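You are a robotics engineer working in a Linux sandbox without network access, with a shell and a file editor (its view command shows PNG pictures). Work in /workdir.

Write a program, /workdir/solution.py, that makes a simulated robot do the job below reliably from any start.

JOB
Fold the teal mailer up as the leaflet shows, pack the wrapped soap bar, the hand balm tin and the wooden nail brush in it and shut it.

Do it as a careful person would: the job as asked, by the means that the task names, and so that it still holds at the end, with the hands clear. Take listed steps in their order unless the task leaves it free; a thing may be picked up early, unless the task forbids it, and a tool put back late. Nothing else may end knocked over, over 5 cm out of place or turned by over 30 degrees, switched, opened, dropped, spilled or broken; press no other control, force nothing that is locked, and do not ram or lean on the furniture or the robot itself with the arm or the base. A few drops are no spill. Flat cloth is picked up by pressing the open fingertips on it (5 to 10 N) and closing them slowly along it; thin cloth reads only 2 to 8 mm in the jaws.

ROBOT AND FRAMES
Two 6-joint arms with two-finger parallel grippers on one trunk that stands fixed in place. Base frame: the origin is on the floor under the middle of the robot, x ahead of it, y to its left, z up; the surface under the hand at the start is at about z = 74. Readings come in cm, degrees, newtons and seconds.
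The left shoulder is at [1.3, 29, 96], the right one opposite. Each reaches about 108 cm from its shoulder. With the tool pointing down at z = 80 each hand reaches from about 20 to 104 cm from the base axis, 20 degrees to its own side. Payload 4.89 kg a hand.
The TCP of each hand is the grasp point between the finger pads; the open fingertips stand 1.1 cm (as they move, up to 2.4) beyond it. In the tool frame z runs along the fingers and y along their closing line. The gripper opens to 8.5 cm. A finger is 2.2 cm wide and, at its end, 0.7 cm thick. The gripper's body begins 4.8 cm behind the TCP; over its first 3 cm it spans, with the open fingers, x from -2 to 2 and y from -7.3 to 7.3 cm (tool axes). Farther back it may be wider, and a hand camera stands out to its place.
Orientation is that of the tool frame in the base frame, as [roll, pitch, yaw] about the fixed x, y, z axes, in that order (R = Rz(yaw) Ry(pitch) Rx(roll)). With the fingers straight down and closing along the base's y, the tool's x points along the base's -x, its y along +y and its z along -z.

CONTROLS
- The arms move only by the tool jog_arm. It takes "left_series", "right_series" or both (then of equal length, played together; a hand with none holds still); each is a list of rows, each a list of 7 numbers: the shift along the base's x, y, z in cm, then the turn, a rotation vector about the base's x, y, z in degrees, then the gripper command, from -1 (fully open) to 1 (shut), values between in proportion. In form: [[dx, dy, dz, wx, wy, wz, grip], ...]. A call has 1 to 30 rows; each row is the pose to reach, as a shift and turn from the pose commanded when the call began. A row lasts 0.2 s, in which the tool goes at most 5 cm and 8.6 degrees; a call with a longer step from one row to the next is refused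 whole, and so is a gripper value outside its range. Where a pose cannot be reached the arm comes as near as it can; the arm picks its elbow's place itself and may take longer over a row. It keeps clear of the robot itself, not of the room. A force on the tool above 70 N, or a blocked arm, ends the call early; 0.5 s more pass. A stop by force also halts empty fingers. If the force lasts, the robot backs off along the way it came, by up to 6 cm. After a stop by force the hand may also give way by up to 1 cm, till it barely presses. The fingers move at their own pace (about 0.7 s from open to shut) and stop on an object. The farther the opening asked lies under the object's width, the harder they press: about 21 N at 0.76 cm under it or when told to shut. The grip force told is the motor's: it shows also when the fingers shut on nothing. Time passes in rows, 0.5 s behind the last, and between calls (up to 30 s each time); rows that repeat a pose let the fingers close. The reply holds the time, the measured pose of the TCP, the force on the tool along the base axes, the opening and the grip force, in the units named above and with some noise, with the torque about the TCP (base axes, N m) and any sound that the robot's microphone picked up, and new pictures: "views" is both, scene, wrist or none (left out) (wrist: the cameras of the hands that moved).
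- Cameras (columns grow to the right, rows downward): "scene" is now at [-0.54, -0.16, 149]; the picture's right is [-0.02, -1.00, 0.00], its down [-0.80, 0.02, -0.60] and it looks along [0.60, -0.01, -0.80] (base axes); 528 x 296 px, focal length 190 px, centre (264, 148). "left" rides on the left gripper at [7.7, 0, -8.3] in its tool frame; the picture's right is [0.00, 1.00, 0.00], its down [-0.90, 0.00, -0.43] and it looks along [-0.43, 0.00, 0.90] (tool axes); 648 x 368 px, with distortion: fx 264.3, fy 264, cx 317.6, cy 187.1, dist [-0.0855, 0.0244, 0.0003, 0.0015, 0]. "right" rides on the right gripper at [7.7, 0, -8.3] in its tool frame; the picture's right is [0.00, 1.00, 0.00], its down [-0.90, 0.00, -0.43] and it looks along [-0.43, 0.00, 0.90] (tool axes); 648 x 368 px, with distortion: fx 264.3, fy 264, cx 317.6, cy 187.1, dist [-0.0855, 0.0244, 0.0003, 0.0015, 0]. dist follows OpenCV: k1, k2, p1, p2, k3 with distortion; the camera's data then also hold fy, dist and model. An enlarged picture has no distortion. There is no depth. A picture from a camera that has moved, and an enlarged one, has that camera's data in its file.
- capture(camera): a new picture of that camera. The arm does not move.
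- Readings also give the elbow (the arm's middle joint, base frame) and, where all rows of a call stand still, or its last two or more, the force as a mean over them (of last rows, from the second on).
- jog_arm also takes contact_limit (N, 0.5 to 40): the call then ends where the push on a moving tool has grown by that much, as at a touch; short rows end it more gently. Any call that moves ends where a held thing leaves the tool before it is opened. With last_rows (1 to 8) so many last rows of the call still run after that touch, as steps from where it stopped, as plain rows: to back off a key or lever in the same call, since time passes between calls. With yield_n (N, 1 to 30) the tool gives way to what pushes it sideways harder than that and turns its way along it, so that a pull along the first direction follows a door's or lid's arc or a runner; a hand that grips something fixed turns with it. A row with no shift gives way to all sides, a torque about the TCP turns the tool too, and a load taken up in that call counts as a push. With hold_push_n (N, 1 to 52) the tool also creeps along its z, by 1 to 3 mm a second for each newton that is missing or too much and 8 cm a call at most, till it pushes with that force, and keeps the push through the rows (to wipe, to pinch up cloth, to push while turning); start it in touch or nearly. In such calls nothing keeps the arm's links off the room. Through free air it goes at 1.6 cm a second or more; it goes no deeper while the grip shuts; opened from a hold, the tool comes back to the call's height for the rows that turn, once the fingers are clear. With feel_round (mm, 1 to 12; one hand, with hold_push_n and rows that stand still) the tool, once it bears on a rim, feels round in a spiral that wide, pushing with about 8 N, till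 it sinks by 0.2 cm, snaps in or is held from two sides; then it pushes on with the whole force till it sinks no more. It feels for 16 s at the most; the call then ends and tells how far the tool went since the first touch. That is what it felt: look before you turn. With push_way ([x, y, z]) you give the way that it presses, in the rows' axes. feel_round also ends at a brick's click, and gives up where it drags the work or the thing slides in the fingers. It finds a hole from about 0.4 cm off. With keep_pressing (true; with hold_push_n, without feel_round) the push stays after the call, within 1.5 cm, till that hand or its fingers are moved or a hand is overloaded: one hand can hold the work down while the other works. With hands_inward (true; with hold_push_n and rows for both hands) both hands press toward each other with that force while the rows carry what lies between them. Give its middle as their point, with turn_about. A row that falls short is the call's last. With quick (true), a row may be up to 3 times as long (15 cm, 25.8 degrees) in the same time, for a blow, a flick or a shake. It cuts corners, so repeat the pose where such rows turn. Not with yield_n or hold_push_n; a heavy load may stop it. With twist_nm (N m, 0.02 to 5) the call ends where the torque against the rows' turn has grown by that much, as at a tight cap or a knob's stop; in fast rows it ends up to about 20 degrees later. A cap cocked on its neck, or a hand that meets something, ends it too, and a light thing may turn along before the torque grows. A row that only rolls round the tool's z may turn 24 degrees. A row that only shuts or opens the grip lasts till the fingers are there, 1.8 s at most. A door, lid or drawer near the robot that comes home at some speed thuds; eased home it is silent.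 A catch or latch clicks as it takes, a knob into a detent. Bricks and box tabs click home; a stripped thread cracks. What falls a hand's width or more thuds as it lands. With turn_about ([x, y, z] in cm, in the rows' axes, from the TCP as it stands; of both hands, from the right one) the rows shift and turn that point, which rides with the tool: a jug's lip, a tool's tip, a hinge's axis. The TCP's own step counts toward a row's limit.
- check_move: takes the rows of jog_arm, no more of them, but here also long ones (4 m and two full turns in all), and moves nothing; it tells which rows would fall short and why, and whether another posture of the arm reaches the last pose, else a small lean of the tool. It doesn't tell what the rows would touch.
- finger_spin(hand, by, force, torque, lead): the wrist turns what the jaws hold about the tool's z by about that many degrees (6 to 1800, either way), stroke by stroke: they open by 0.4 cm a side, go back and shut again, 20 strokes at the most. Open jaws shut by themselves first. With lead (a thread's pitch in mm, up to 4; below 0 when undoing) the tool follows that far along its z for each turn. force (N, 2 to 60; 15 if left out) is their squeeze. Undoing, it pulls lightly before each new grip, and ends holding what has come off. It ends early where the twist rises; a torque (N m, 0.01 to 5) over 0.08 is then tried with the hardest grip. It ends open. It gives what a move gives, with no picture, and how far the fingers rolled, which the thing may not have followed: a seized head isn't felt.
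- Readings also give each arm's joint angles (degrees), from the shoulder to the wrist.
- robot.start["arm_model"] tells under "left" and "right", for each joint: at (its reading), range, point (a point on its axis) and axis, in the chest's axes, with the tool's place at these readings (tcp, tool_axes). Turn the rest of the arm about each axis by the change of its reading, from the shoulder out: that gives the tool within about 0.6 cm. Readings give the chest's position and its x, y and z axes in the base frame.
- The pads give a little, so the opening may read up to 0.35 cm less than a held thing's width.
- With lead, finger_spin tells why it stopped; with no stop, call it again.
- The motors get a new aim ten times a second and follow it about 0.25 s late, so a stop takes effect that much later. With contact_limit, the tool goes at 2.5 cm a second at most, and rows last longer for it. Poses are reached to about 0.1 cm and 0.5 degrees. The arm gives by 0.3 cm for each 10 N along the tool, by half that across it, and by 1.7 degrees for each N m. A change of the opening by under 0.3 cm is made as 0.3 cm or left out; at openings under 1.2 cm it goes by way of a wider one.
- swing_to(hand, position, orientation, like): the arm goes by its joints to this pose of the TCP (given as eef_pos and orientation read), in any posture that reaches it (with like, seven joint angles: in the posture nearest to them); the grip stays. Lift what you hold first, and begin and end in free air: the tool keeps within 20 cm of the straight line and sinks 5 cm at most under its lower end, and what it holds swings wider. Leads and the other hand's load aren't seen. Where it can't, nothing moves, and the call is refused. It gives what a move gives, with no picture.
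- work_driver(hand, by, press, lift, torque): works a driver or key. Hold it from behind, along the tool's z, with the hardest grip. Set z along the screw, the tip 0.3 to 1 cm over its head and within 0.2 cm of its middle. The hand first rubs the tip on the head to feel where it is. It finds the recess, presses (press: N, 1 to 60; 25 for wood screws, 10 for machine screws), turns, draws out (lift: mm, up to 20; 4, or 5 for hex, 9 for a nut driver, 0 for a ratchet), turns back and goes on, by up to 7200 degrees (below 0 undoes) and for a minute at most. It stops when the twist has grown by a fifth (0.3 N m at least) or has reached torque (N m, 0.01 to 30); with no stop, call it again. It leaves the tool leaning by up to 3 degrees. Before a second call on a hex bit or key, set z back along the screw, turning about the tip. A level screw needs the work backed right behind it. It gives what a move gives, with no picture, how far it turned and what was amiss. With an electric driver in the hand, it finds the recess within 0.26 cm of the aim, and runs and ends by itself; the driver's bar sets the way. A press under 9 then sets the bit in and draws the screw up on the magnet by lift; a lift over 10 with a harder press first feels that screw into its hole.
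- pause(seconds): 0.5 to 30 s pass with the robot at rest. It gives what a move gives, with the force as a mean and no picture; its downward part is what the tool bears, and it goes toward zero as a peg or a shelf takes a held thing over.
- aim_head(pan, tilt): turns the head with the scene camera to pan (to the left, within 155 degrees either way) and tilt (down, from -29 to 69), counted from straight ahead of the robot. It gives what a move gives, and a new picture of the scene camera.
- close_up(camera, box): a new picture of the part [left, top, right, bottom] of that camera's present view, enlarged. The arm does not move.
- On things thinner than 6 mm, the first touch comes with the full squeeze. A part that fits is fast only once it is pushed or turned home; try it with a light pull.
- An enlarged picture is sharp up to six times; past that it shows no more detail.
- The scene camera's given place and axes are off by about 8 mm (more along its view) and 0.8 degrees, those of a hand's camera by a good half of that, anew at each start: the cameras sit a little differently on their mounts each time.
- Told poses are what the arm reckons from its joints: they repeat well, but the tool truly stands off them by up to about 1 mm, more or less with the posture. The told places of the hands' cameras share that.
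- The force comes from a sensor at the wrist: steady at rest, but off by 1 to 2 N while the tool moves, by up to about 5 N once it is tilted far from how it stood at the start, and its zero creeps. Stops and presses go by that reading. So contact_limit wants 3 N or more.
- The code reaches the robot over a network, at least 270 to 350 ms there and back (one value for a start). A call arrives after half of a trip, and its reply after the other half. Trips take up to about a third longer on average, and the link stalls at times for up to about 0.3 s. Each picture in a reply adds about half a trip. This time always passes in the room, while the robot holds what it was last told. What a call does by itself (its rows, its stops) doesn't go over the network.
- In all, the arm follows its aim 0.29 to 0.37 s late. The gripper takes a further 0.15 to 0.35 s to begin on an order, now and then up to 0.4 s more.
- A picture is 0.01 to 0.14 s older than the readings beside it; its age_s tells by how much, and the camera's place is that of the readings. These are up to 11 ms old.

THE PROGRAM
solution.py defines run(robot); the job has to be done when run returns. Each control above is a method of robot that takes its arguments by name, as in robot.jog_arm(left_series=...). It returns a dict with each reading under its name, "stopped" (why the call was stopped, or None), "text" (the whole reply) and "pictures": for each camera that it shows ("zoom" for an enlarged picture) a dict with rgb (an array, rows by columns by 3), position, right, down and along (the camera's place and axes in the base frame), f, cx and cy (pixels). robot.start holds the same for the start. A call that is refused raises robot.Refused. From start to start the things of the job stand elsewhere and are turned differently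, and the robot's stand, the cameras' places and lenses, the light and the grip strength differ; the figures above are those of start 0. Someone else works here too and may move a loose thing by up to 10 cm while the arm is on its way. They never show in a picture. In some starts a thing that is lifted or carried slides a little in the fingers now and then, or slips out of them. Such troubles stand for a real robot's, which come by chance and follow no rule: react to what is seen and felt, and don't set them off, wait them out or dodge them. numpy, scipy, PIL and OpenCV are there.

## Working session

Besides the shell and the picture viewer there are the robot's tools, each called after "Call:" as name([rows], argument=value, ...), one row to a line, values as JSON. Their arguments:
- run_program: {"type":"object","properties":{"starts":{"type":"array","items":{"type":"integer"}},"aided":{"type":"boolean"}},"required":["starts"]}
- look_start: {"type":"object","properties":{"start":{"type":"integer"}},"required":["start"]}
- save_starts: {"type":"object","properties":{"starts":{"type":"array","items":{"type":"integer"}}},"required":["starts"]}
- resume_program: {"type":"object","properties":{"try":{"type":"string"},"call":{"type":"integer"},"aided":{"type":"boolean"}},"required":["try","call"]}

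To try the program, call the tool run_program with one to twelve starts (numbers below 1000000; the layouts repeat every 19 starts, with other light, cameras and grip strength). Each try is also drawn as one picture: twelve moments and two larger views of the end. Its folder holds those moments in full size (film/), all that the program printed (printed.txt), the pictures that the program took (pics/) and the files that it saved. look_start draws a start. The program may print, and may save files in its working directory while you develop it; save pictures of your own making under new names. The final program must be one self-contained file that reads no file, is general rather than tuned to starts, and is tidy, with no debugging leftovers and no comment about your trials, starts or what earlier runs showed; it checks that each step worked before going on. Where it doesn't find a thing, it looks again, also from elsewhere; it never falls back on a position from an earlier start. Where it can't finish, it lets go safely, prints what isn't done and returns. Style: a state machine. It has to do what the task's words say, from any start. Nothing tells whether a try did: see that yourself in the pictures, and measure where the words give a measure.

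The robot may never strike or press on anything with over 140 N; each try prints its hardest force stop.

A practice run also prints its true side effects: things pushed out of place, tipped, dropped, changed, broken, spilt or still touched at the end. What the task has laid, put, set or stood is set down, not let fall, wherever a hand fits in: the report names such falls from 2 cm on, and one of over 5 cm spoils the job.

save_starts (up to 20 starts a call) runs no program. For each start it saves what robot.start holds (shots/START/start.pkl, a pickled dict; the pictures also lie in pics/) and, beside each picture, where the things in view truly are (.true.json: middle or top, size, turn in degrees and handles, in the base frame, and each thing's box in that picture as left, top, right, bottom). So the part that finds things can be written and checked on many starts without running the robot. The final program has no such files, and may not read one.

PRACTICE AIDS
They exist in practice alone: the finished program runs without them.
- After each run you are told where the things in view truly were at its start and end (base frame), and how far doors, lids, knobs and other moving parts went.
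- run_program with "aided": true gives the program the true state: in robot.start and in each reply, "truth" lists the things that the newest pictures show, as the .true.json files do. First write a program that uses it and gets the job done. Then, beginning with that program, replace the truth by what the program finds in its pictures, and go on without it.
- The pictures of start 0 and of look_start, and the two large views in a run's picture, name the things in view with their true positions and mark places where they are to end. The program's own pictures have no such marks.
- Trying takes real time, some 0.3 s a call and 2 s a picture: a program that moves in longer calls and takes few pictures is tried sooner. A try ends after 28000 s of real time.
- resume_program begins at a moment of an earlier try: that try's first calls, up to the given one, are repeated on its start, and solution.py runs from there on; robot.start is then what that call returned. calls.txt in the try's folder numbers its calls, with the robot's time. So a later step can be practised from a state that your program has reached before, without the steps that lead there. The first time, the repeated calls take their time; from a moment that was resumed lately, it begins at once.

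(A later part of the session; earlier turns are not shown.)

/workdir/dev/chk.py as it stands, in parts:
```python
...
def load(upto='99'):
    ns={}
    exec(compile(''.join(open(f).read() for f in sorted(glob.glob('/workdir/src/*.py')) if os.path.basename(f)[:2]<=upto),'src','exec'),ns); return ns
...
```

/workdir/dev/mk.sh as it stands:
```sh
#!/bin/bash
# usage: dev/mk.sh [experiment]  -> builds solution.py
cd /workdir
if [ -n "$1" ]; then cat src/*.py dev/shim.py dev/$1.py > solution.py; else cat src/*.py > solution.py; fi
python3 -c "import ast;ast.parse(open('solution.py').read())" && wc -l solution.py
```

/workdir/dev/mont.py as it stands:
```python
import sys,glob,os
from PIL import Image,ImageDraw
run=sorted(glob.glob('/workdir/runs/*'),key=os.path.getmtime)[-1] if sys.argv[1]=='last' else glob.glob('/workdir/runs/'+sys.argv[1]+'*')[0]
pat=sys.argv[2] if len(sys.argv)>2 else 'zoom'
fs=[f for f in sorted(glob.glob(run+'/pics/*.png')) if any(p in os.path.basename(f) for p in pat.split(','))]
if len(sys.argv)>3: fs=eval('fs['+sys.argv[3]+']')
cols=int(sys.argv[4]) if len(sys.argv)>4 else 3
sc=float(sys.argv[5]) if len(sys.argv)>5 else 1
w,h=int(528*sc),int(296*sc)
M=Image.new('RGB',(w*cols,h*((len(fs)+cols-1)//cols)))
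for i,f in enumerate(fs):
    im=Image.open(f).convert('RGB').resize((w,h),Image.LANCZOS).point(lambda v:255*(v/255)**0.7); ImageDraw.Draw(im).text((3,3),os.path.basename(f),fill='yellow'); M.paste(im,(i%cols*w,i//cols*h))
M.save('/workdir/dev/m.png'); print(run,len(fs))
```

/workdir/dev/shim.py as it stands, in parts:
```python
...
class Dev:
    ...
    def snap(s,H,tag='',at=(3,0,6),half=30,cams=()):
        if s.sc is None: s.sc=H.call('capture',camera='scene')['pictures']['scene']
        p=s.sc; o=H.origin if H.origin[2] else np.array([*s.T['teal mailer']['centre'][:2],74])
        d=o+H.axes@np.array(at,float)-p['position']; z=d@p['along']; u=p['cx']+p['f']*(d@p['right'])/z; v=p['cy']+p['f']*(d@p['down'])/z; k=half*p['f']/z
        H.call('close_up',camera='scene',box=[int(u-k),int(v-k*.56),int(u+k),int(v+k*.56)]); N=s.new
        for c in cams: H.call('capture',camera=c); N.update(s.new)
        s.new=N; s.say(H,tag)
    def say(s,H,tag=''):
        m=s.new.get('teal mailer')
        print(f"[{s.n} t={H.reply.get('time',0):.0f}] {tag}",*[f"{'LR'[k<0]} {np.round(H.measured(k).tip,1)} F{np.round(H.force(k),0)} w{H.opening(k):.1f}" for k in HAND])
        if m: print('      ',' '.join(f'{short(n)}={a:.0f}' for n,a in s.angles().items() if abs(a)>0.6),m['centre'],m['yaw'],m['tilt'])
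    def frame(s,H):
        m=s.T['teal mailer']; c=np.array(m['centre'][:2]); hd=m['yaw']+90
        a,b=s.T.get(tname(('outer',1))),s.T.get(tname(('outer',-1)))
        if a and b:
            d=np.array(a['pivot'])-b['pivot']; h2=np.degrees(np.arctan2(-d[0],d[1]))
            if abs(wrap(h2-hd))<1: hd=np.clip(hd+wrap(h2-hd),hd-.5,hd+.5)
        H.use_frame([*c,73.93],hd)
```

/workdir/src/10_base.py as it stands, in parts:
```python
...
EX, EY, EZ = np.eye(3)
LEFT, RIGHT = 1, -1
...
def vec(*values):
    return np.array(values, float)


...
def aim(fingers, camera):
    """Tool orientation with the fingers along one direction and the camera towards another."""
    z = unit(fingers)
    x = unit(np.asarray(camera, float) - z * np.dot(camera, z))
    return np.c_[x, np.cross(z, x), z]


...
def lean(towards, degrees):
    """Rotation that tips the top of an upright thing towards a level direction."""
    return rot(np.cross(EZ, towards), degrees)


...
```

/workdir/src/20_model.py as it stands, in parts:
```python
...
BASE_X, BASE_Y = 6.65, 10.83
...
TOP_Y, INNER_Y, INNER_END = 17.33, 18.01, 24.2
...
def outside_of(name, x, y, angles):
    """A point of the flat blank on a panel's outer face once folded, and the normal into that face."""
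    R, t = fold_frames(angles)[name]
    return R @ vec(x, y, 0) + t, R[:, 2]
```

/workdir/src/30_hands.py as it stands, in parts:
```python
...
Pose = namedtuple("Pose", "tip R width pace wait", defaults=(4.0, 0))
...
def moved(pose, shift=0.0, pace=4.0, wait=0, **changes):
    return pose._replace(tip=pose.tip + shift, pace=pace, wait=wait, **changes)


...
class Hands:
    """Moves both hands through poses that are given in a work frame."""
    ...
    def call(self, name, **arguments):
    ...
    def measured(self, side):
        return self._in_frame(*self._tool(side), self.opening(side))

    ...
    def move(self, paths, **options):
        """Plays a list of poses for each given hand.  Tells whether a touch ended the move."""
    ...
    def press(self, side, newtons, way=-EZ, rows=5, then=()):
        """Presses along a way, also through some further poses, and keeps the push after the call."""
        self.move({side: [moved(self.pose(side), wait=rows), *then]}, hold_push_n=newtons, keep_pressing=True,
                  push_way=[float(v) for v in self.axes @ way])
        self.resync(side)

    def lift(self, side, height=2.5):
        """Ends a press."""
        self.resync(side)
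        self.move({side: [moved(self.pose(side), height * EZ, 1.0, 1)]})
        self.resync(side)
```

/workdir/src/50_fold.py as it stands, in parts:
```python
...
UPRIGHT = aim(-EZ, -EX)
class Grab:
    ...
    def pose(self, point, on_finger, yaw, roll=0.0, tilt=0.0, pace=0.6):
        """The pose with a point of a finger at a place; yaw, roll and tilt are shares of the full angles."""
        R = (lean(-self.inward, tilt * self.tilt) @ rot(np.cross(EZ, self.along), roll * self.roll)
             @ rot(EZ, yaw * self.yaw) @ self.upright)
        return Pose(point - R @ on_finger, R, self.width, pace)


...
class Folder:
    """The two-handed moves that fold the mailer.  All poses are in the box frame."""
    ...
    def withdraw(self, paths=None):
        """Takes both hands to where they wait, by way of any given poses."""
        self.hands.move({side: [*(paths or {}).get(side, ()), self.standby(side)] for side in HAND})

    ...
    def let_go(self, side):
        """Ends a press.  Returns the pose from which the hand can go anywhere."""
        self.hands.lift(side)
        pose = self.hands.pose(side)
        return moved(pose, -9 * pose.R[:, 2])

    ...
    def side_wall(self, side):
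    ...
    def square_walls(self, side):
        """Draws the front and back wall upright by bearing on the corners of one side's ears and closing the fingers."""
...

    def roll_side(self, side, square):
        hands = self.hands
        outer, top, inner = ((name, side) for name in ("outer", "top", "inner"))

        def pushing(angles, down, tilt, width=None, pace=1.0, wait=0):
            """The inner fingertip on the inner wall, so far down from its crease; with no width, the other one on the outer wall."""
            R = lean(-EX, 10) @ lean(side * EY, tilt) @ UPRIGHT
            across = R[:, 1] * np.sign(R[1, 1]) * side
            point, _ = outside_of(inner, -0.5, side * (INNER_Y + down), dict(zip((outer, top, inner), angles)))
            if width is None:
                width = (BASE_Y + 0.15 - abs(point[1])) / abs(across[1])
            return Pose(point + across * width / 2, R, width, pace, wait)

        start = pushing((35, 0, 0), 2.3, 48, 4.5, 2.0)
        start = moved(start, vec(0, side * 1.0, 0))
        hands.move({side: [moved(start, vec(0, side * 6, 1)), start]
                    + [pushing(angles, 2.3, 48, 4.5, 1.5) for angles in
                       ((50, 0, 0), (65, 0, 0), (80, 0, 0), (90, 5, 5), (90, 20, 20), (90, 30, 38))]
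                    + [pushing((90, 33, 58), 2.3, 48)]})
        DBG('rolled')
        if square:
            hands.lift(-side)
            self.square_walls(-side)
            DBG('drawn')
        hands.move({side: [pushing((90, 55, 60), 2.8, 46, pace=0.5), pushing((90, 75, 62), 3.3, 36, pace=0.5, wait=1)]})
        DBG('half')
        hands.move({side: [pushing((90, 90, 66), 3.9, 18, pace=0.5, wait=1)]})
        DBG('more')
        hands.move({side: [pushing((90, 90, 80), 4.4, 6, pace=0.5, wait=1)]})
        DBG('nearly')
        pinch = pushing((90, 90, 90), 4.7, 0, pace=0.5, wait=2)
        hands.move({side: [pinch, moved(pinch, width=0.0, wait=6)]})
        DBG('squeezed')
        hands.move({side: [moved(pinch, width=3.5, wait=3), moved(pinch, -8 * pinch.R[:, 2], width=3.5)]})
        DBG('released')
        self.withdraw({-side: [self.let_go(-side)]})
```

```bash
cd /workdir && python3 - <<'E'
import json,glob
for f in sorted(glob.glob('shots/12/pics/*.true.json')):
    for t in json.load(open(f)):
        if 'left inner' in t['name'] or 'left wall top' in t['name'] or 'left outer' in t['name'] or t['name']=='teal mailer': print(t)
    break
E
ls runs/041_start12/pics | grep left.png | tr '\n' ' '; python3 - <<'E'
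from PIL import Image
import glob
fs=sorted(glob.glob('/workdir/runs/041_start12/pics/*left.png'))[4:8]
M=Image.new('RGB',(1800,1300))
for i,f in enumerate(fs):
    M.paste(Image.open(f).convert('RGB').crop((190,40,490,340)).resize((900,900),Image.LANCZOS).point(lambda v:255*(v/255)**0.6).resize((650,650)),(i%2*900,i//2*650))
M.save('/workdir/dev/m.png')
E
```

```text
113_left.png 118_left.png 124_left.png 127_left.png 131_left.png 135_left.png 138_left.png 141_left.png 146_left.png Traceback (most recent call last):
  File "<stdin>", line 4, in <module>
TypeError: string indices must be integers, not 'str'
```

View /workdir/dev/m.png

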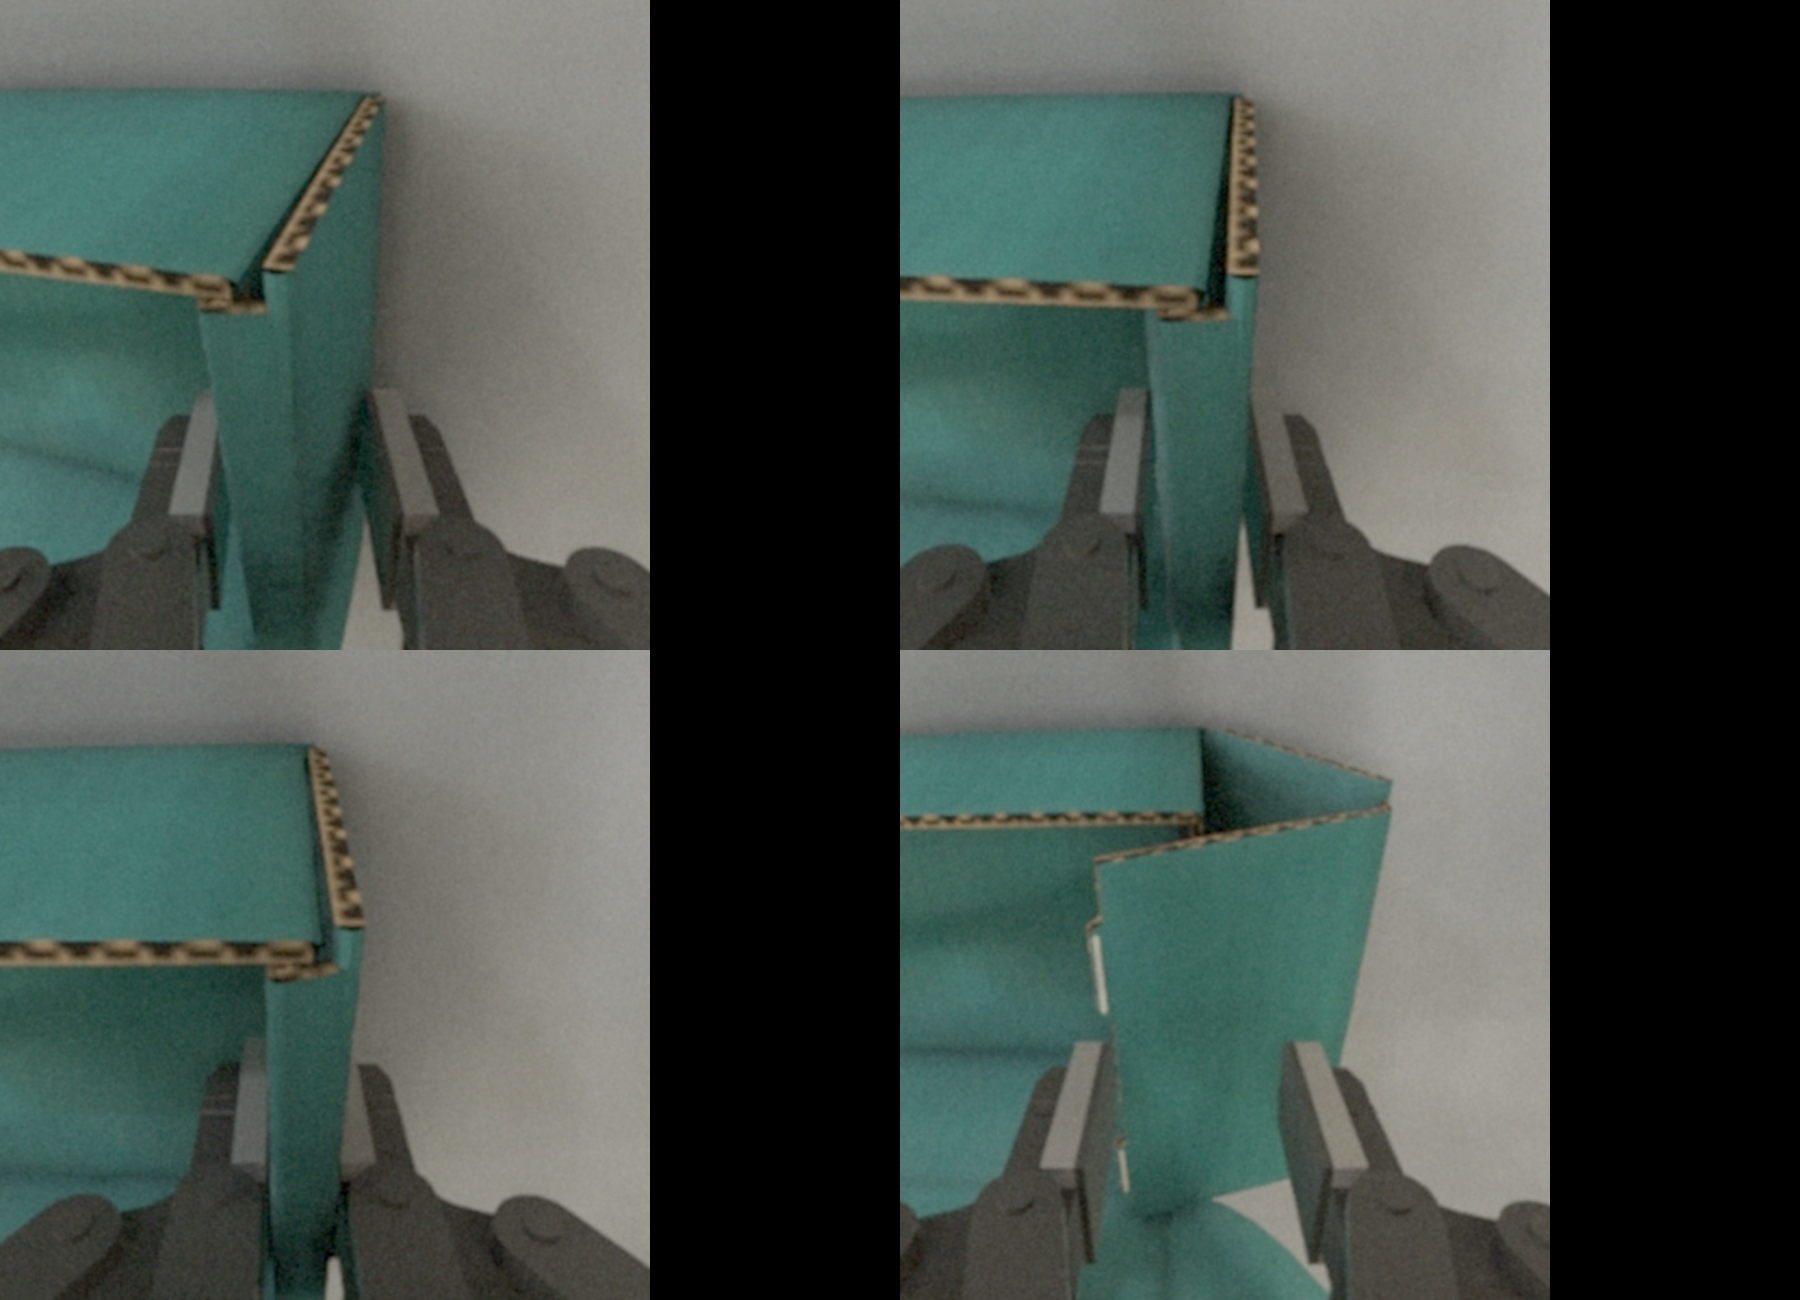

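```bash
cd /workdir && sed -n '98,103p' runs/041_start12/calls.txt | cut -c1-100
cat >> dev/shim.py <<'E'
def peek(H,cam,at,half):
    p=H.call('capture',camera=cam)['pictures'][cam]
    d=H.origin+H.axes@np.array(at,float)-p['position']; z=d@p['along']; u=p['cx']+p['f']*(d@p['right'])/z; v=p['cy']+p['f']*(d@p['down'])/z; k=half*p['f']/z
    box=[int(u-k),int(v-k*.56),int(u+k),int(v+k*.56)]
    return lambda: H.call('close_up',camera=cam,box=box)
E
cat > dev/x1.py <<'E'
def run(robot):
    global DBG
    D=Dev(robot); H=Hands(D); H.width={LEFT:1.75,RIGHT:4.8}; D.snap(H); D.frame(H); F=Folder(H)
    H.lift(RIGHT)
    H.move({RIGHT:[Pose(vec(0,-11,12),aim(-EZ,-EY),8.5),Pose(vec(0,-9,9),aim(vec(0,.26,-.966),-EY),8.5),Pose(vec(0,-3,7),aim(vec(0,.26,-.966),-EY),8.5,wait=2)]})
    z=peek(H,'right',(0,10,1),7)
    def DBG(tag): z(); D.say(H,tag)
    DBG('start')
    p=H.pose(LEFT); m=H.measured(LEFT); print(p.tip,m.tip)
    for w,dz in ((1.45,-.3),(1.15,-.6),(1.15,-1.0),(0.8,-1.0)):
        H.move({LEFT:[Pose(vec(p.tip[0],11.0-w/2,p.tip[2]+dz),lean(-EX,10)@UPRIGHT,w,0.2,6)]}); DBG(f'w{w}')
    p=H.pose(LEFT)
    H.move({LEFT:[moved(p,width=2.5,wait=5)]}); DBG('released')
E
dev/mk.sh x1
```

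```text
98 234.7 s close_up
99 235.2 s capture
100 237.2 s jog_arm
101 237.6 s close_up
102 238.2 s capture
103 241.6 s jog_arm
582 solution.py
```

Call:
resume_program(try="041_start12", call=100, aided=true)

```text
start 12: the program ran to its end; ended at 263 s after 17 calls; force stops 0; side effects: none; picture: runs/042_start12/film.png
truly, at the start (base frame, cm): teal mailer middle [53.2, 3.0, 74.1], turned -87.0 degrees; wrapped soap bar middle [43.5, 34.6, 75.0], turned -22.0 degrees; teal mailer inside top [53.6, 3.0, 74.3], turned -87.0 degrees; hand balm tin middle [64.5, -27.9, 74.9], turned 95.0 degrees; wooden nail brush middle [45.6, -28.2, 75.0], turned -145.0 degrees; teal mailer left inner wall middle [52.1, 24.2, 74.1], turned to 0.0 degrees (shut 90.0, open 0.0); teal mailer left wall top middle [52.2, 20.7, 74.1], turned to 0.0 degrees (shut 90.0, open 0.0); teal mailer left back ear middle [62.2, 17.0, 74.1], turned to 0.0 degrees (shut 90.0, open 0.0); teal mailer left outer wall middle [52.4, 17.1, 74.1], turned to 0.0 degrees (shut 90.0, open 0.0); teal mailer left lid wing middle [72.3, 16.2, 74.1], turned to 0.0 degrees (shut 90.0, open 0.0); teal mailer left front ear middle [42.7, 16.0, 74.1], turned to -0.0 degrees (shut 90.0, open 0.0); teal mailer right inner wall middle [54.3, -18.2, 74.1], turned to 0.0 degrees (shut 90.0, open 0.0); leaflet middle [87.0, -32.5, 87.3], turned -94.0 degrees; teal mailer right wall top middle [54.1, -14.7, 74.1], turned to 0.0 degrees (shut 90.0, open 0.0); teal mailer back wall middle [63.1, 3.5, 74.1], turned to -0.0 degrees (shut 90.0, open 0.0); teal mailer right outer wall middle [53.9, -11.1, 74.1], turned to 0.0 degrees (shut 90.0, open 0.0)
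truly, at the end (base frame, cm): teal mailer middle [53.5, 2.9, 74.1], turned -88.0 degrees; wrapped soap bar middle [43.5, 34.6, 75.0], turned -22.0 degrees; teal mailer inside top [53.9, 2.9, 74.3], turned -88.0 degrees; hand balm tin middle [64.5, -27.9, 74.9], turned 95.0 degrees; wooden nail brush middle [45.6, -28.2, 75.0], turned -145.0 degrees; teal mailer left inner wall middle [53.1, 13.0, 77.7], turned to 107.5 degrees (shut 90.0, open 0.0); teal mailer left outer wall middle [53.1, 13.7, 77.4], turned to 90.0 degrees (shut 90.0, open 0.0); teal mailer left wall top middle [53.1, 13.4, 80.8], turned to 71.6 degrees (shut 90.0, open 0.0); teal mailer left front ear middle [49.1, 13.3, 77.6], turned to 89.6 degrees (shut 90.0, open 0.0); teal mailer left back ear middle [57.1, 13.5, 77.6], turned to 89.6 degrees (shut 90.0, open 0.0); teal mailer back wall middle [60.5, 3.1, 77.4], turned to 83.7 degrees (shut 90.0, open 0.0); teal mailer front wall middle [46.5, 2.7, 77.4], turned to 83.7 degrees (shut 90.0, open 0.0); teal mailer right back ear middle [57.9, -8.1, 77.6], turned to 76.9 degrees (shut 90.0, open 0.0); teal mailer lid middle [61.5, 3.2, 87.1], turned to 0.3 degrees (shut 90.0, open 0.0); teal mailer right front ear middle [49.8, -8.4, 77.6], turned to 77.7 degrees (shut 90.0, open 0.0); teal mailer left lid wing middle [60.3, 15.1, 87.3], turned to 18.6 degrees (shut 90.0, open 0.0)
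truly, parts that move: teal mailer left inner wall turns from 90 (shut) to 0 (open) degrees: 0 at the start, 0 to 108.5 on the way, 107.5 at the end; teal mailer left wall top turns from 90 (shut) to 0 (open) degrees: 0 at the start, 0 to 80 on the way, 71.6 at the end; teal mailer left back ear turns from 90 (shut) to 0 (open) degrees: 0 at the start, 0 to 107.4 on the way, 89.6 at the end; teal mailer left outer wall turns from 90 (shut) to 0 (open) degrees: 0 at the start, 0 to 95.2 on the way, 90 at the end; teal mailer left lid wing turns from 90 (shut) to 0 (open) degrees: 0 at the start, 0 to 22.7 on the way, 18.6 at the end; teal mailer left front ear turns from 90 (shut) to 0 (open) degrees: -0 at the start, -0 to 111.1 on the way, 89.6 at the end; teal mailer right inner wall turns from 90 (shut) to 0 (open) degrees: 0 at the start, 0 to 0.2 on the way, 0.2 at the end; teal mailer right wall top turns from 90 (shut) to 0 (open) degrees: 0 at the start, -0.3 to 0 on the way, -0.3 at the end
[2 t=237]  L [52.7 12.8 76.5] F[ 0. -2.  5.] w1.8 R [54.  -8.3 80. ] F[-1.  0.  7.] w4.8
       fearL=90 bearL=90 wingL=19 outerL=89 topL=80 innerL=89 fearR=80 bearR=78 [53.5, 2.8, 74.1] -88.0 0
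[6 t=244] start L [-0.4 10.1  2.5] F[-1. -1.  5.] w1.8 R [-0.  -2.9  7. ] F[-0. -0. -1.] w8.5
       front=91 back=84 fearL=90 bearL=90 wingL=19 outerL=89 topL=79 innerL=90 fearR=78 bearR=77 [53.5, 2.8, 74.1] -88.0 0
[-0.4  10.06  2.54] [-0.39 10.11  2.54]
[8 t=247] w1.45 L [-0.4 10.3  2.4] F[-1. -3. 11.] w1.7 R [ 0.  -2.9  7.1] F[-0. -0. -1.] w8.5
       front=91 back=84 fearL=90 bearL=90 wingL=19 outerL=89 topL=77 innerL=93 fearR=78 bearR=77 [53.4, 2.9, 74.1] -88.0 0
      # 9 STOP stopped in row 5 (left hand): the held thing left the tool; the commanded pose is now the measured one
[11 t=252] w1.15 L [-0.5 10.5  1.9] F[-1. -0.  1.] w1.1 R [ 0.  -2.9  7.1] F[-0. -0. -1.] w8.5
       front=84 back=84 fearL=90 bearL=90 wingL=19 outerL=90 topL=72 innerL=108 fearR=78 bearR=77 [53.5, 2.8, 74.1] -88.0 0
[13 t=256] w1.15 L [-0.5 10.5  1.6] F[-1. -0.  1.] w1.1 R [ 0.  -2.9  7.1] F[-0. -0. -1.] w8.5
       front=84 back=84 fearL=90 bearL=90 wingL=19 outerL=90 topL=72 innerL=108 fearR=78 bearR=77 [53.5, 2.8, 74.1] -88.0 0
[15 t=259] w0.8 L [-0.5 10.6  1.7] F[-1. -0.  1.] w0.9 R [ 0.  -2.9  7.1] F[-0. -0. -1.] w8.5
       front=84 back=84 fearL=90 bearL=90 wingL=19 outerL=90 topL=72 innerL=108 fearR=78 bearR=77 [53.5, 2.8, 74.2] -88.0 0
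[17 t=262] released L [-0.5 10.6  1.6] F[-1. -0.  1.] w2.5 R [ 0.  -2.9  7.1] F[-0. -0. -1.] w8.5
       front=84 back=84 fearL=90 bearL=90 wingL=19 outerL=90 topL=72 innerL=108 fearR=78 bearR=77 [53.5, 2.9, 74.1] -88.0 0
```

```bash
cd /workdir && python3 dev/mont.py last zoom 1:7 3 1.2
```

```text
/workdir/runs/042_start12 6
```

View /workdir/dev/m.png

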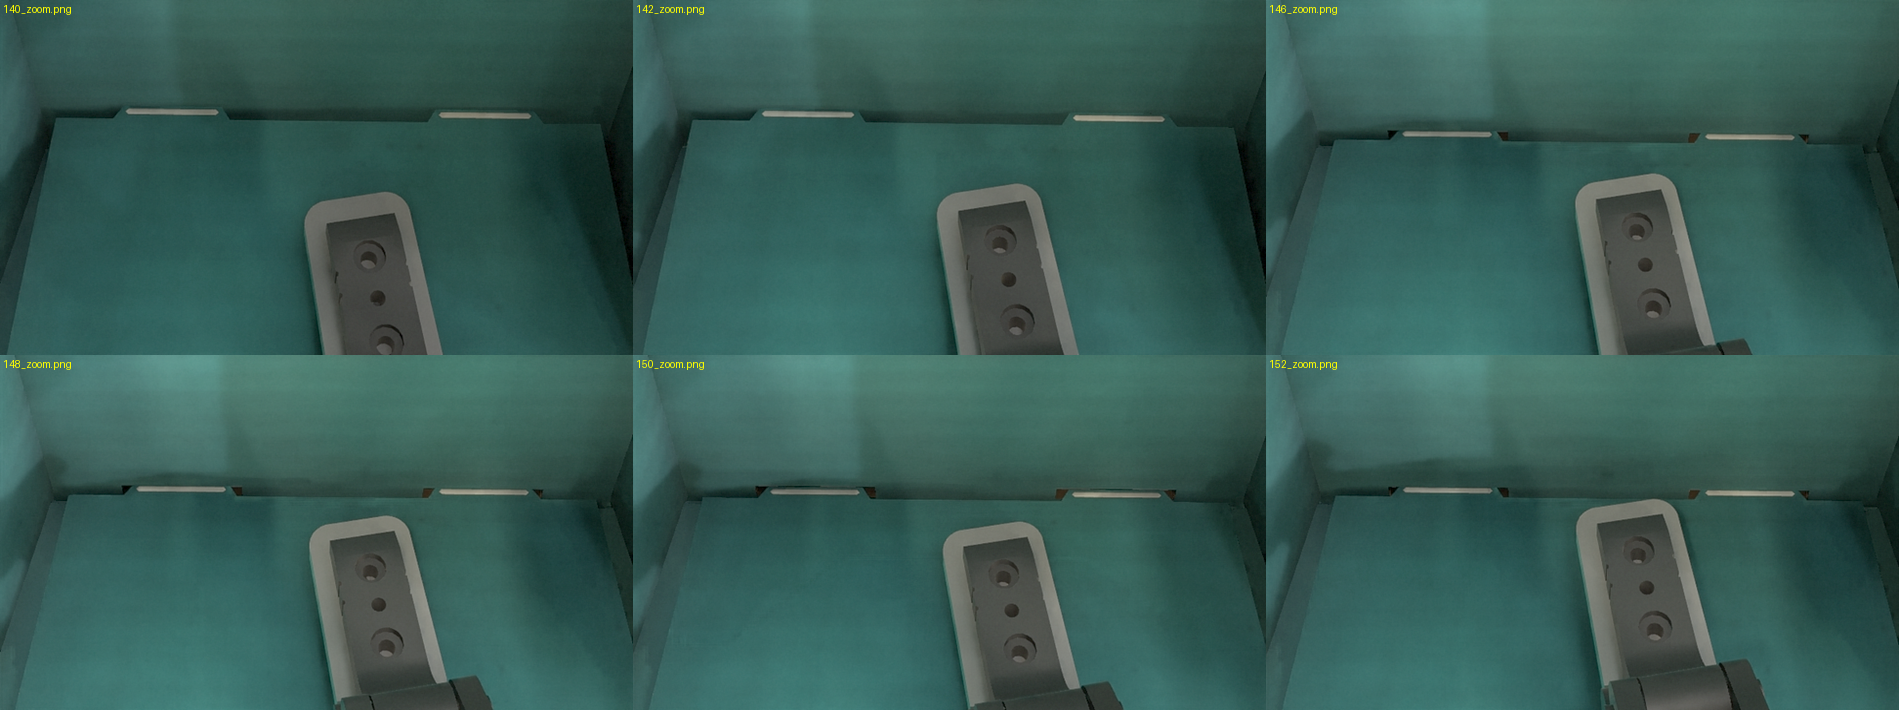

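```bash
cd /workdir
tail -3 runs/042_start12/calls.txt
cat > dev/x1.py <<'E'
def run(robot):
    global DBG
    D=Dev(robot); H=Hands(D); H.width={LEFT:2.5,RIGHT:8.5}; D.snap(H); D.frame(H); F=Folder(H)
    z=peek(H,'right',(0,10,3),9)
    def DBG(tag): z(); D.say(H,tag)
    H.move({RIGHT:[moved(H.pose(RIGHT),vec(0,-9,5))]})
    z=peek(H,'right',(0,10,3),9)
    p=H.pose(LEFT); up=Pose(vec(-.5,10.5,9.5),p.R,2.5)
    spot=Pose(vec(0,10.5,6.95),lean(-EX,10)@aim(-EZ,-EX),0.0)
    H.move({LEFT:[up,moved(spot,2*EZ,wait=3),moved(spot,0.4*EZ,wait=1)]}); DBG('above')
    for n in (8,16,28,40):
        H.press(LEFT,n,rows=8); DBG(f'press {n}')
    H.call('pause',seconds=3)
    H.lift(LEFT); DBG('lifted')
    F.withdraw(); D.snap(H,'end')
E
dev/mk.sh x1
```

```text
115 259.1 s close_up
116 261.9 s jog_arm
117 262.3 s close_up
584 solution.py
```

Call:
resume_program(try="042_start12", call=116, aided=true)

```text
start 12: the program ran to its end; ended at 294 s after 20 calls; force stops 0; side effects: none; picture: runs/043_start12/film.png
truly, at the start (base frame, cm): teal mailer middle [53.2, 3.0, 74.1], turned -87.0 degrees; wrapped soap bar middle [43.5, 34.6, 75.0], turned -22.0 degrees; teal mailer inside top [53.6, 3.0, 74.3], turned -87.0 degrees; hand balm tin middle [64.5, -27.9, 74.9], turned 95.0 degrees; wooden nail brush middle [45.6, -28.2, 75.0], turned -145.0 degrees; teal mailer left inner wall middle [52.1, 24.2, 74.1], turned to 0.0 degrees (shut 90.0, open 0.0); teal mailer left wall top middle [52.2, 20.7, 74.1], turned to 0.0 degrees (shut 90.0, open 0.0); teal mailer left back ear middle [62.2, 17.0, 74.1], turned to 0.0 degrees (shut 90.0, open 0.0); teal mailer left outer wall middle [52.4, 17.1, 74.1], turned to 0.0 degrees (shut 90.0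, open 0.0); teal mailer left lid wing middle [72.3, 16.2, 74.1], turned to 0.0 degrees (shut 90.0, open 0.0); teal mailer left front ear middle [42.7, 16.0, 74.1], turned to -0.0 degrees (shut 90.0, open 0.0); teal mailer right inner wall middle [54.3, -18.2, 74.1], turned to 0.0 degrees (shut 90.0, open 0.0); leaflet middle [87.0, -32.5, 87.3], turned -94.0 degrees; teal mailer right wall top middle [54.1, -14.7, 74.1], turned to 0.0 degrees (shut 90.0, open 0.0); teal mailer back wall middle [63.1, 3.5, 74.1], turned to -0.0 degrees (shut 90.0, open 0.0); teal mailer right outer wall middle [53.9, -11.1, 74.1], turned to 0.0 degrees (shut 90.0, open 0.0)
truly, at the end (base frame, cm): teal mailer middle [53.5, 2.9, 74.1], turned -88.0 degrees; wrapped soap bar middle [43.5, 34.6, 75.0], turned -22.0 degrees; teal mailer inside top [53.9, 3.0, 74.3], turned -88.0 degrees; hand balm tin middle [64.5, -27.9, 74.9], turned 95.0 degrees; wooden nail brush middle [45.6, -28.2, 75.0], turned -145.0 degrees; teal mailer left lid wing middle [59.7, 15.2, 87.3], turned to 18.6 degrees (shut 90.0, open 0.0); teal mailer right lid wing middle [61.3, -8.9, 87.3], turned to -0.3 degrees (shut 90.0, open 0.0); teal mailer left wall top middle [53.1, 13.5, 80.6], turned to 93.2 degrees (shut 90.0, open 0.0); teal mailer right inner wall middle [54.2, -18.3, 74.2], turned to 0.2 degrees (shut 90.0, open 0.0); teal mailer right wall top middle [54.1, -14.7, 74.2], turned to -0.2 degrees (shut 90.0, open 0.0); teal mailer right front ear middle [50.0, -8.3, 77.4], turned to 77.7 degrees (shut 90.0, open 0.0); teal mailer left front ear middle [49.3, 13.3, 77.4], turned to 89.6 degrees (shut 90.0, open 0.0); teal mailer left outer wall middle [53.1, 13.8, 77.4], turned to 89.6 degrees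 (shut 90.0, open 0.0); teal mailer left inner wall middle [53.1, 13.1, 77.4], turned to 86.1 degrees (shut 90.0, open 0.0); teal mailer right outer wall middle [54.0, -11.1, 74.2], turned to 0.0 degrees (shut 90.0, open 0.0); teal mailer right back ear middle [57.8, -8.1, 77.4], turned to 76.9 degrees (shut 90.0, open 0.0)
truly, parts that move: teal mailer left inner wall turns from 90 (shut) to 0 (open) degrees: 0 at the start, 0 to 108.5 on the way, 86.1 at the end; teal mailer left wall top turns from 90 (shut) to 0 (open) degrees: 0 at the start, 0 to 94.3 on the way, 93.2 at the end; teal mailer left back ear turns from 90 (shut) to 0 (open) degrees: 0 at the start, 0 to 90 on the way, 89.6 at the end; teal mailer left outer wall turns from 90 (shut) to 0 (open) degrees: 0 at the start, 0 to 90.4 on the way, 89.6 at the end; teal mailer left lid wing turns from 90 (shut) to 0 (open) degrees: 0 at the start, 0 to 18.6 on the way, 18.6 at the end; teal mailer left front ear turns from 90 (shut) to 0 (open) degrees: -0 at the start, -0 to 90 on the way, 89.6 at the end; teal mailer right inner wall turns from 90 (shut) to 0 (open) degrees: 0 at the start, 0 to 0.2 on the way, 0.2 at the end; teal mailer right wall top turns from 90 (shut) to 0 (open) degrees: 0 at the start, -0.3 to 0 on the way, -0.2 at the end
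[2 t=262]  L [52.6 13.3 75.5] F[-1. -0.  1.] w2.5 R [53.6 -0.1 81. ] F[-0. -0. -1.] w8.5
       front=84 back=84 fearL=90 outerL=90 topL=72 innerL=108 fearR=78 bearR=77 [53.5, 2.9, 74.1] -88.0 0
[7 t=269] above L [-0.  10.6  7.4] F[ 0. -0.  1.] w0.0 R [  0.1 -12.   12. ] F[ 1. -1. -2.] w8.5
       front=84 fearL=90 bearL=90 wingL=19 outerL=90 topL=72 innerL=108 fearR=78 bearR=77 [53.5, 2.9, 74.1] -88.0 0
[9 t=272] press 8 L [-0.  10.5  7.1] F[-1. -0.  6.] w0.0 R [  0.1 -11.9  12. ] F[ 1. -1. -1.] w8.5
       front=84 fearL=90 bearL=90 wingL=19 outerL=90 topL=74 innerL=105 fearR=78 bearR=77 [53.5, 2.9, 74.1] -88.0 0
      # 10 heard: click, click
[11 t=276] press 16 L [-0.1 10.5  7.1] F[-3. -1. 15.] w0.0 R [  0.  -12.   12.1] F[ 0. -1. -2.] w8.5
       fearL=90 bearL=90 wingL=19 outerL=90 topL=80 innerL=99 fearR=78 bearR=77 [53.5, 2.9, 74.1] -88.0 0
[13 t=279] press 28 L [-0.  10.4  7. ] F[-5. -0. 26.] w0.0 R [  0.  -12.   12.1] F[ 0. -1. -2.] w8.5
       front=88 fearL=90 bearL=90 wingL=19 outerL=90 topL=89 innerL=90 fearR=78 bearR=77 [53.5, 2.9, 74.2] -88.0 0
[15 t=282] press 40 L [-0.  10.4  6.9] F[-7.  0. 38.] w0.0 R [  0.  -12.   12.1] F[ 0. -1. -1.] w8.5
       front=88 fearL=90 bearL=90 wingL=19 outerL=90 topL=94 innerL=86 fearR=78 bearR=77 [53.5, 2.9, 74.2] -88.0 0
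[18 t=289] lifted L [-0.  10.5  7.8] F[ 0. -1.  1.] w0.0 R [  0.1 -11.9  12. ] F[ 0. -1. -2.] w8.5
       fearL=90 bearL=90 wingL=19 outerL=90 topL=93 innerL=86 fearR=78 bearR=77 [53.5, 2.9, 74.2] -88.0 0
[20 t=294] end L [-6.  26.9 20. ] F[-0. -0. -0.] w0.0 R [ -5.9 -27.1  20. ] F[ 0. -0.  1.] w0.0
       fearL=90 wingL=19 outerL=90 topL=93 innerL=86 fearR=78 bearR=77 [53.5, 2.9, 74.1] -88.0 0
```

```bash
cd /workdir && python3 dev/mont.py last zoom 1:8 4 0.95
```

```text
/workdir/runs/043_start12 7
```

View /workdir/dev/m.png

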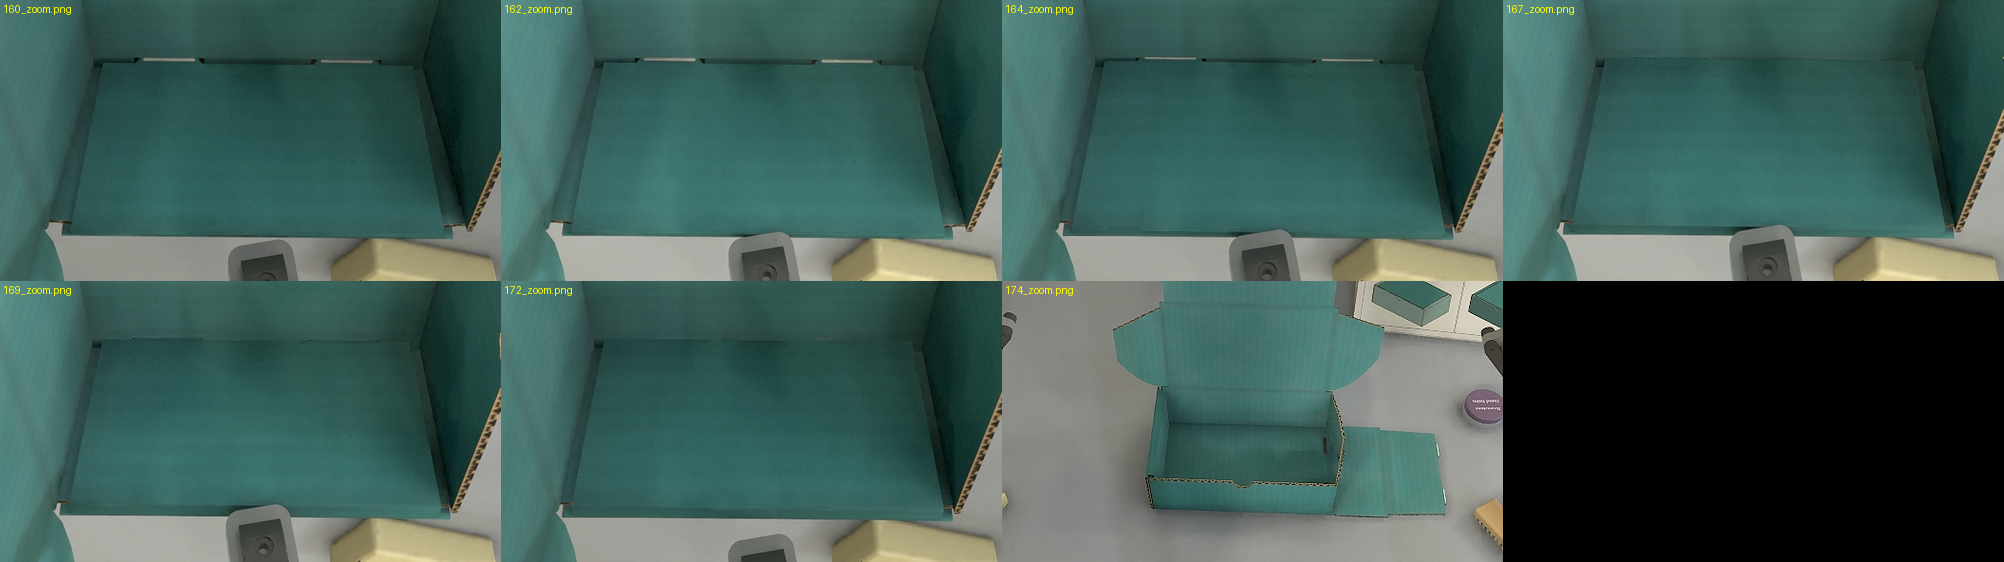

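```bash
cd /workdir
python3 - <<'E'
s=open('src/50_fold.py').read()
i=s.index('    def roll_side')
s=s[:i]+'''    def roll_side(self, side, square):
        hands = self.hands
        outer, top, inner = ((name, side) for name in ("outer", "top", "inner"))

        def pushing(angles, down, tilt, width=None, back=10, pace=0.5, wait=0):
            """The inner fingertip on the inner wall, so far down from its crease; with no width, the other one on the outer wall."""
            R = lean(side * EY, tilt) @ lean(-EX, back) @ UPRIGHT
            across = R[:, 1] * np.sign(R[1, 1]) * side
            point, _ = outside_of(inner, 0.5, side * (INNER_Y + down), dict(zip((outer, top, inner), angles)))
            if width is None:
                width = (BASE_Y + 0.15 - abs(point[1])) / abs(across[1])
            return Pose(point + across * width / 2, R, width, pace, wait)

        start = moved(pushing((35, 0, 0), 2.0, 48, 4.5), vec(0, side * 1.0, 0), 2.0)
        hands.move({side: [moved(start, vec(0, side * 6, 1)), start]
                    + [pushing(angles, 2.0, 48, 4.5, pace=1.5) for angles in
                       ((50, 0, 0), (65, 0, 0), (80, 0, 0), (90, 5, 5), (90, 20, 20), (90, 30, 38))]
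                    + [pushing((90, 33, 52), 1.8, 48)]})
        DBG('rolled')
        if square:
            hands.lift(-side)
            self.square_walls(-side)
            DBG('drawn')
        hands.move({side: [pushing((90, 55, 55), 2.2, 46), pushing((90, 80, 55), 2.6, 36, wait=1)]})
        DBG('half')
        hands.move({side: [pushing((90, 90, 66), 3.2, 18, back=18), pushing((90, 90, 78), 3.7, 6, back=28)]})
        DBG('more')
        R = lean(-EX, 28) @ UPRIGHT
        hands.move({side: [Pose(vec(1.0, side * 10.42, 2.2), R, 1.15, 0.2, 4)]})
        DBG('nearly')
        hands.press(side, 12, rows=8)
        DBG('palm')
        hands.press(side, 36, rows=8)
        DBG('pressed')
        pinch = hands.pose(side)
        hands.move({side: [moved(pinch, 1.3 * EZ, width=2.6, wait=3), moved(pinch, 1.3 * EZ - 8 * pinch.R[:, 2], width=2.6)]})
        DBG('released')
        self.withdraw({side: [], -side: [self.let_go(-side)]})
'''
open('src/50_fold.py','w').write(s)
E
cat > dev/x1.py <<'E'
def run(robot):
    global DBG
    D=Dev(robot); H=Hands(D); H.width={LEFT:2.0,RIGHT:0.0}; D.snap(H); D.frame(H); F=Folder(H)
    DBG=lambda tag='',**k: D.snap(H,tag,cams=['left'],half=22)
    p=H.pose(LEFT); H.move({LEFT:[moved(p,vec(0,4,-1)),moved(p,vec(0,8,-3)),moved(p,vec(0,13,-2))]})
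    F.roll_side(LEFT,True); DBG('L wall'); D.frame(H)
    DBG=lambda tag='',**k: D.snap(H,tag,cams=['right'],half=22)
    F.side_wall(RIGHT); F.roll_side(RIGHT,False); DBG('R wall')
E
dev/mk.sh x1
```

```text
579 solution.py
```

Call:
resume_program(try="034_start12", call=77, aided=true)

```text
start 12: the program crashed; ended at 263 s after 38 calls; force stops 1, the hardest at 106 N; side effects: gift box is still touched; picture: runs/044_start12/film.png
truly, at the start (base frame, cm): teal mailer middle [53.2, 3.0, 74.1], turned -87.0 degrees; wrapped soap bar middle [43.5, 34.6, 75.0], turned -22.0 degrees; teal mailer inside top [53.6, 3.0, 74.3], turned -87.0 degrees; hand balm tin middle [64.5, -27.9, 74.9], turned 95.0 degrees; wooden nail brush middle [45.6, -28.2, 75.0], turned -145.0 degrees; teal mailer left inner wall middle [52.1, 24.2, 74.1], turned to 0.0 degrees (shut 90.0, open 0.0); teal mailer left wall top middle [52.2, 20.7, 74.1], turned to 0.0 degrees (shut 90.0, open 0.0); teal mailer left back ear middle [62.2, 17.0, 74.1], turned to 0.0 degrees (shut 90.0, open 0.0); teal mailer left outer wall middle [52.4, 17.1, 74.1], turned to 0.0 degrees (shut 90.0, open 0.0); teal mailer left lid wing middle [72.3, 16.2, 74.1], turned to 0.0 degrees (shut 90.0, open 0.0); teal mailer left front ear middle [42.7, 16.0, 74.1], turned to -0.0 degrees (shut 90.0, open 0.0); teal mailer right inner wall middle [54.3, -18.2, 74.1], turned to 0.0 degrees (shut 90.0, open 0.0); leaflet middle [87.0, -32.5, 87.3], turned -94.0 degrees; teal mailer right wall top middle [54.1, -14.7, 74.1], turned to 0.0 degrees (shut 90.0, open 0.0); teal mailer back wall middle [63.1, 3.5, 74.1], turned to -0.0 degrees (shut 90.0, open 0.0); teal mailer right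 outer wall middle [53.9, -11.1, 74.1], turned to 0.0 degrees (shut 90.0, open 0.0)
truly, at the end (base frame, cm): teal mailer middle [52.6, 4.2, 74.1], turned -82.0 degrees; wrapped soap bar middle [43.5, 34.6, 75.0], turned -22.0 degrees; teal mailer inside top [53.0, 4.3, 74.3], turned -82.0 degrees; hand balm tin middle [64.5, -27.9, 74.9], turned 95.0 degrees; wooden nail brush middle [45.6, -28.2, 75.0], turned -145.0 degrees; teal mailer right inner wall middle [55.4, -16.8, 74.2], turned to 0.2 degrees (shut 90.0, open 0.0); teal mailer left front ear middle [46.8, 14.6, 77.8], turned to 79.4 degrees (shut 90.0, open 0.0); teal mailer front wall middle [45.4, 3.3, 77.3], turned to 79.1 degrees (shut 90.0, open 0.0); teal mailer left back ear middle [55.6, 15.9, 77.9], turned to 77.6 degrees (shut 90.0, open 0.0); teal mailer left outer wall middle [50.9, 16.9, 76.8], turned to 53.0 degrees (shut 90.0, open 0.0); teal mailer back wall middle [60.0, 5.2, 77.3], turned to 76.4 degrees (shut 90.0, open 0.0); teal mailer left inner wall middle [51.1, 15.9, 81.6], turned to 39.1 degrees (shut 90.0, open 0.0); teal mailer right wall top middle [55.0, -13.3, 74.2], turned to -0.0 degrees (shut 90.0, open 0.0); teal mailer left wall top middle [50.7, 18.7, 79.7], turned to 57.8 degrees (shut 90.0, open 0.0); teal mailer right outer wall middle [54.5, -9.7, 74.2], turned to 0.3 degrees (shut 90.0, open 0.0); teal mailer lid middle [62.2, 5.5, 86.8], turned to 0.3 degrees (shut 90.0, open 0.0)
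truly, parts that move: teal mailer left inner wall turns from 90 (shut) to 0 (open) degrees: 0 at the start, 0 to 68.7 on the way, 39.1 at the end; teal mailer left wall top turns from 90 (shut) to 0 (open) degrees: 0 at the start, 0 to 98.7 on the way, 57.8 at the end; teal mailer left back ear turns from 90 (shut) to 0 (open) degrees: 0 at the start, 0 to 109 on the way, 77.6 at the end; teal mailer left outer wall turns from 90 (shut) to 0 (open) degrees: 0 at the start, 0 to 94.5 on the way, 53 at the end; teal mailer left lid wing turns from 90 (shut) to 0 (open) degrees: 0 at the start, 0 to 22.7 on the way, 22.6 at the end; teal mailer left front ear turns from 90 (shut) to 0 (open) degrees: -0 at the start, -0 to 107.2 on the way, 79.4 at the end; teal mailer right inner wall turns from 90 (shut) to 0 (open) degrees: 0 at the start, 0 to 0.2 on the way, 0.2 at the end; teal mailer right wall top turns from 90 (shut) to 0 (open) degrees: 0 at the start, -0.3 to 0 on the way, -0 at the end
2. -6. 15.] w2.1 R [  0.  -11.2   6.1] F[-1. -0.  7.] w4.8
       fearL=90 bearL=90 wingL=23 outerL=90 topL=99 innerL=62 fearR=80 bearR=77 [53.6, 2.8, 74.1] -88.0 0
[24 t=238] nearly L [0.8 9.9 3.6] F[-10.  -7.  35.] w2.1 R [ -0.  -11.3   6.1] F[-1. -0.  8.] w4.8
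       fearL=90 bearL=90 wingL=23 outerL=89 topL=98 innerL=63 fearR=78 bearR=77 [53.7, 2.8, 74.1] -88.0 0
[27 t=242] palm L [ 0.9 10.1  3.6] F[-4. -7. 15.] w2.0 R [ -0.  -11.2   6.1] F[-1.  0.  8.] w4.8
       fearL=90 bearL=90 wingL=23 outerL=89 topL=96 innerL=66 fearR=78 bearR=76 [53.8, 3.0, 74.1] -88.0 0
[30 t=246] pressed L [ 0.9 10.1  3.7] F[-6. -4. 33.] w2.0 R [ -0.1 -11.2   6.1] F[-1.  0.  8.] w4.8
       fearL=90 bearL=90 wingL=23 outerL=89 topL=94 innerL=69 fearR=77 bearR=76 [53.8, 3.0, 74.1] -88.0 0
[33 t=250] released L [-2.9 10.6 10.5] F[-0. -1.  2.] w2.5 R [  0.1 -11.2   6. ] F[-2.  2.  7.] w4.8
       fearL=88 bearL=84 wingL=23 outerL=64 topL=60 innerL=40 fearR=72 bearR=74 outerR=6 [52.6, 4.2, 75.2] -82.0 6
[37 t=258] L wall L [-6.  27.3 18.6] F[ 1. -0. -0.] w0.0 R [ -6. -27.  20.] F[-1. -0. -1.] w0.0
       fearL=79 bearL=78 wingL=23 outerL=53 topL=58 innerL=39 fearR=66 [52.6, 4.3, 74.1] -82.0 0
      # 38 STOP stopped in row 15 (left hand): the force on the tool passed its limit at 106 N (the readings are from after the stop); the commanded pose is now the measured one
Traceback (most recent call last):
  File "solution.py", line 579, in run
    F.side_wall(RIGHT); F.roll_side(RIGHT,False); DBG('R wall')
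    ~~~~~~~~~~~^^^^^^^
  File "solution.py", line 468, in side_wall
    self.hold_down(-side, self.on_base(-side), 34, [moved(grab.hover, 12 * EZ), moved(grab.hover, wait=1)])
    ~~~~~~~~~~~~~~^^^^^^^^^^^^^^^^^^^^^^^^^^^^^^^^^^^^^^^^^^^^^^^^^^^^^^^^^^^^^^^^^^^^^^^^^^^^^^^^^^^^^^^^^
  File "solution.py", line 352, in hold_down
    hands.move({hand: path for hand, path in paths.items() if path})
    ~~~~~~~~~~^^^^^^^^^^^^^^^^^^^^^^^^^^^^^^^^^^^^^^^^^^^^^^^^^^^^^^
  File "solution.py", line 261, in move
    raise Setback(f"a move ended early: {stopped or 'out of reach'}")
<run_path>.Setback: a move ended early: stopped in row 15 (left hand): the force on the tool passed its limit at 106 N (the readings are from after the stop); the commanded pose is now the measured one
```

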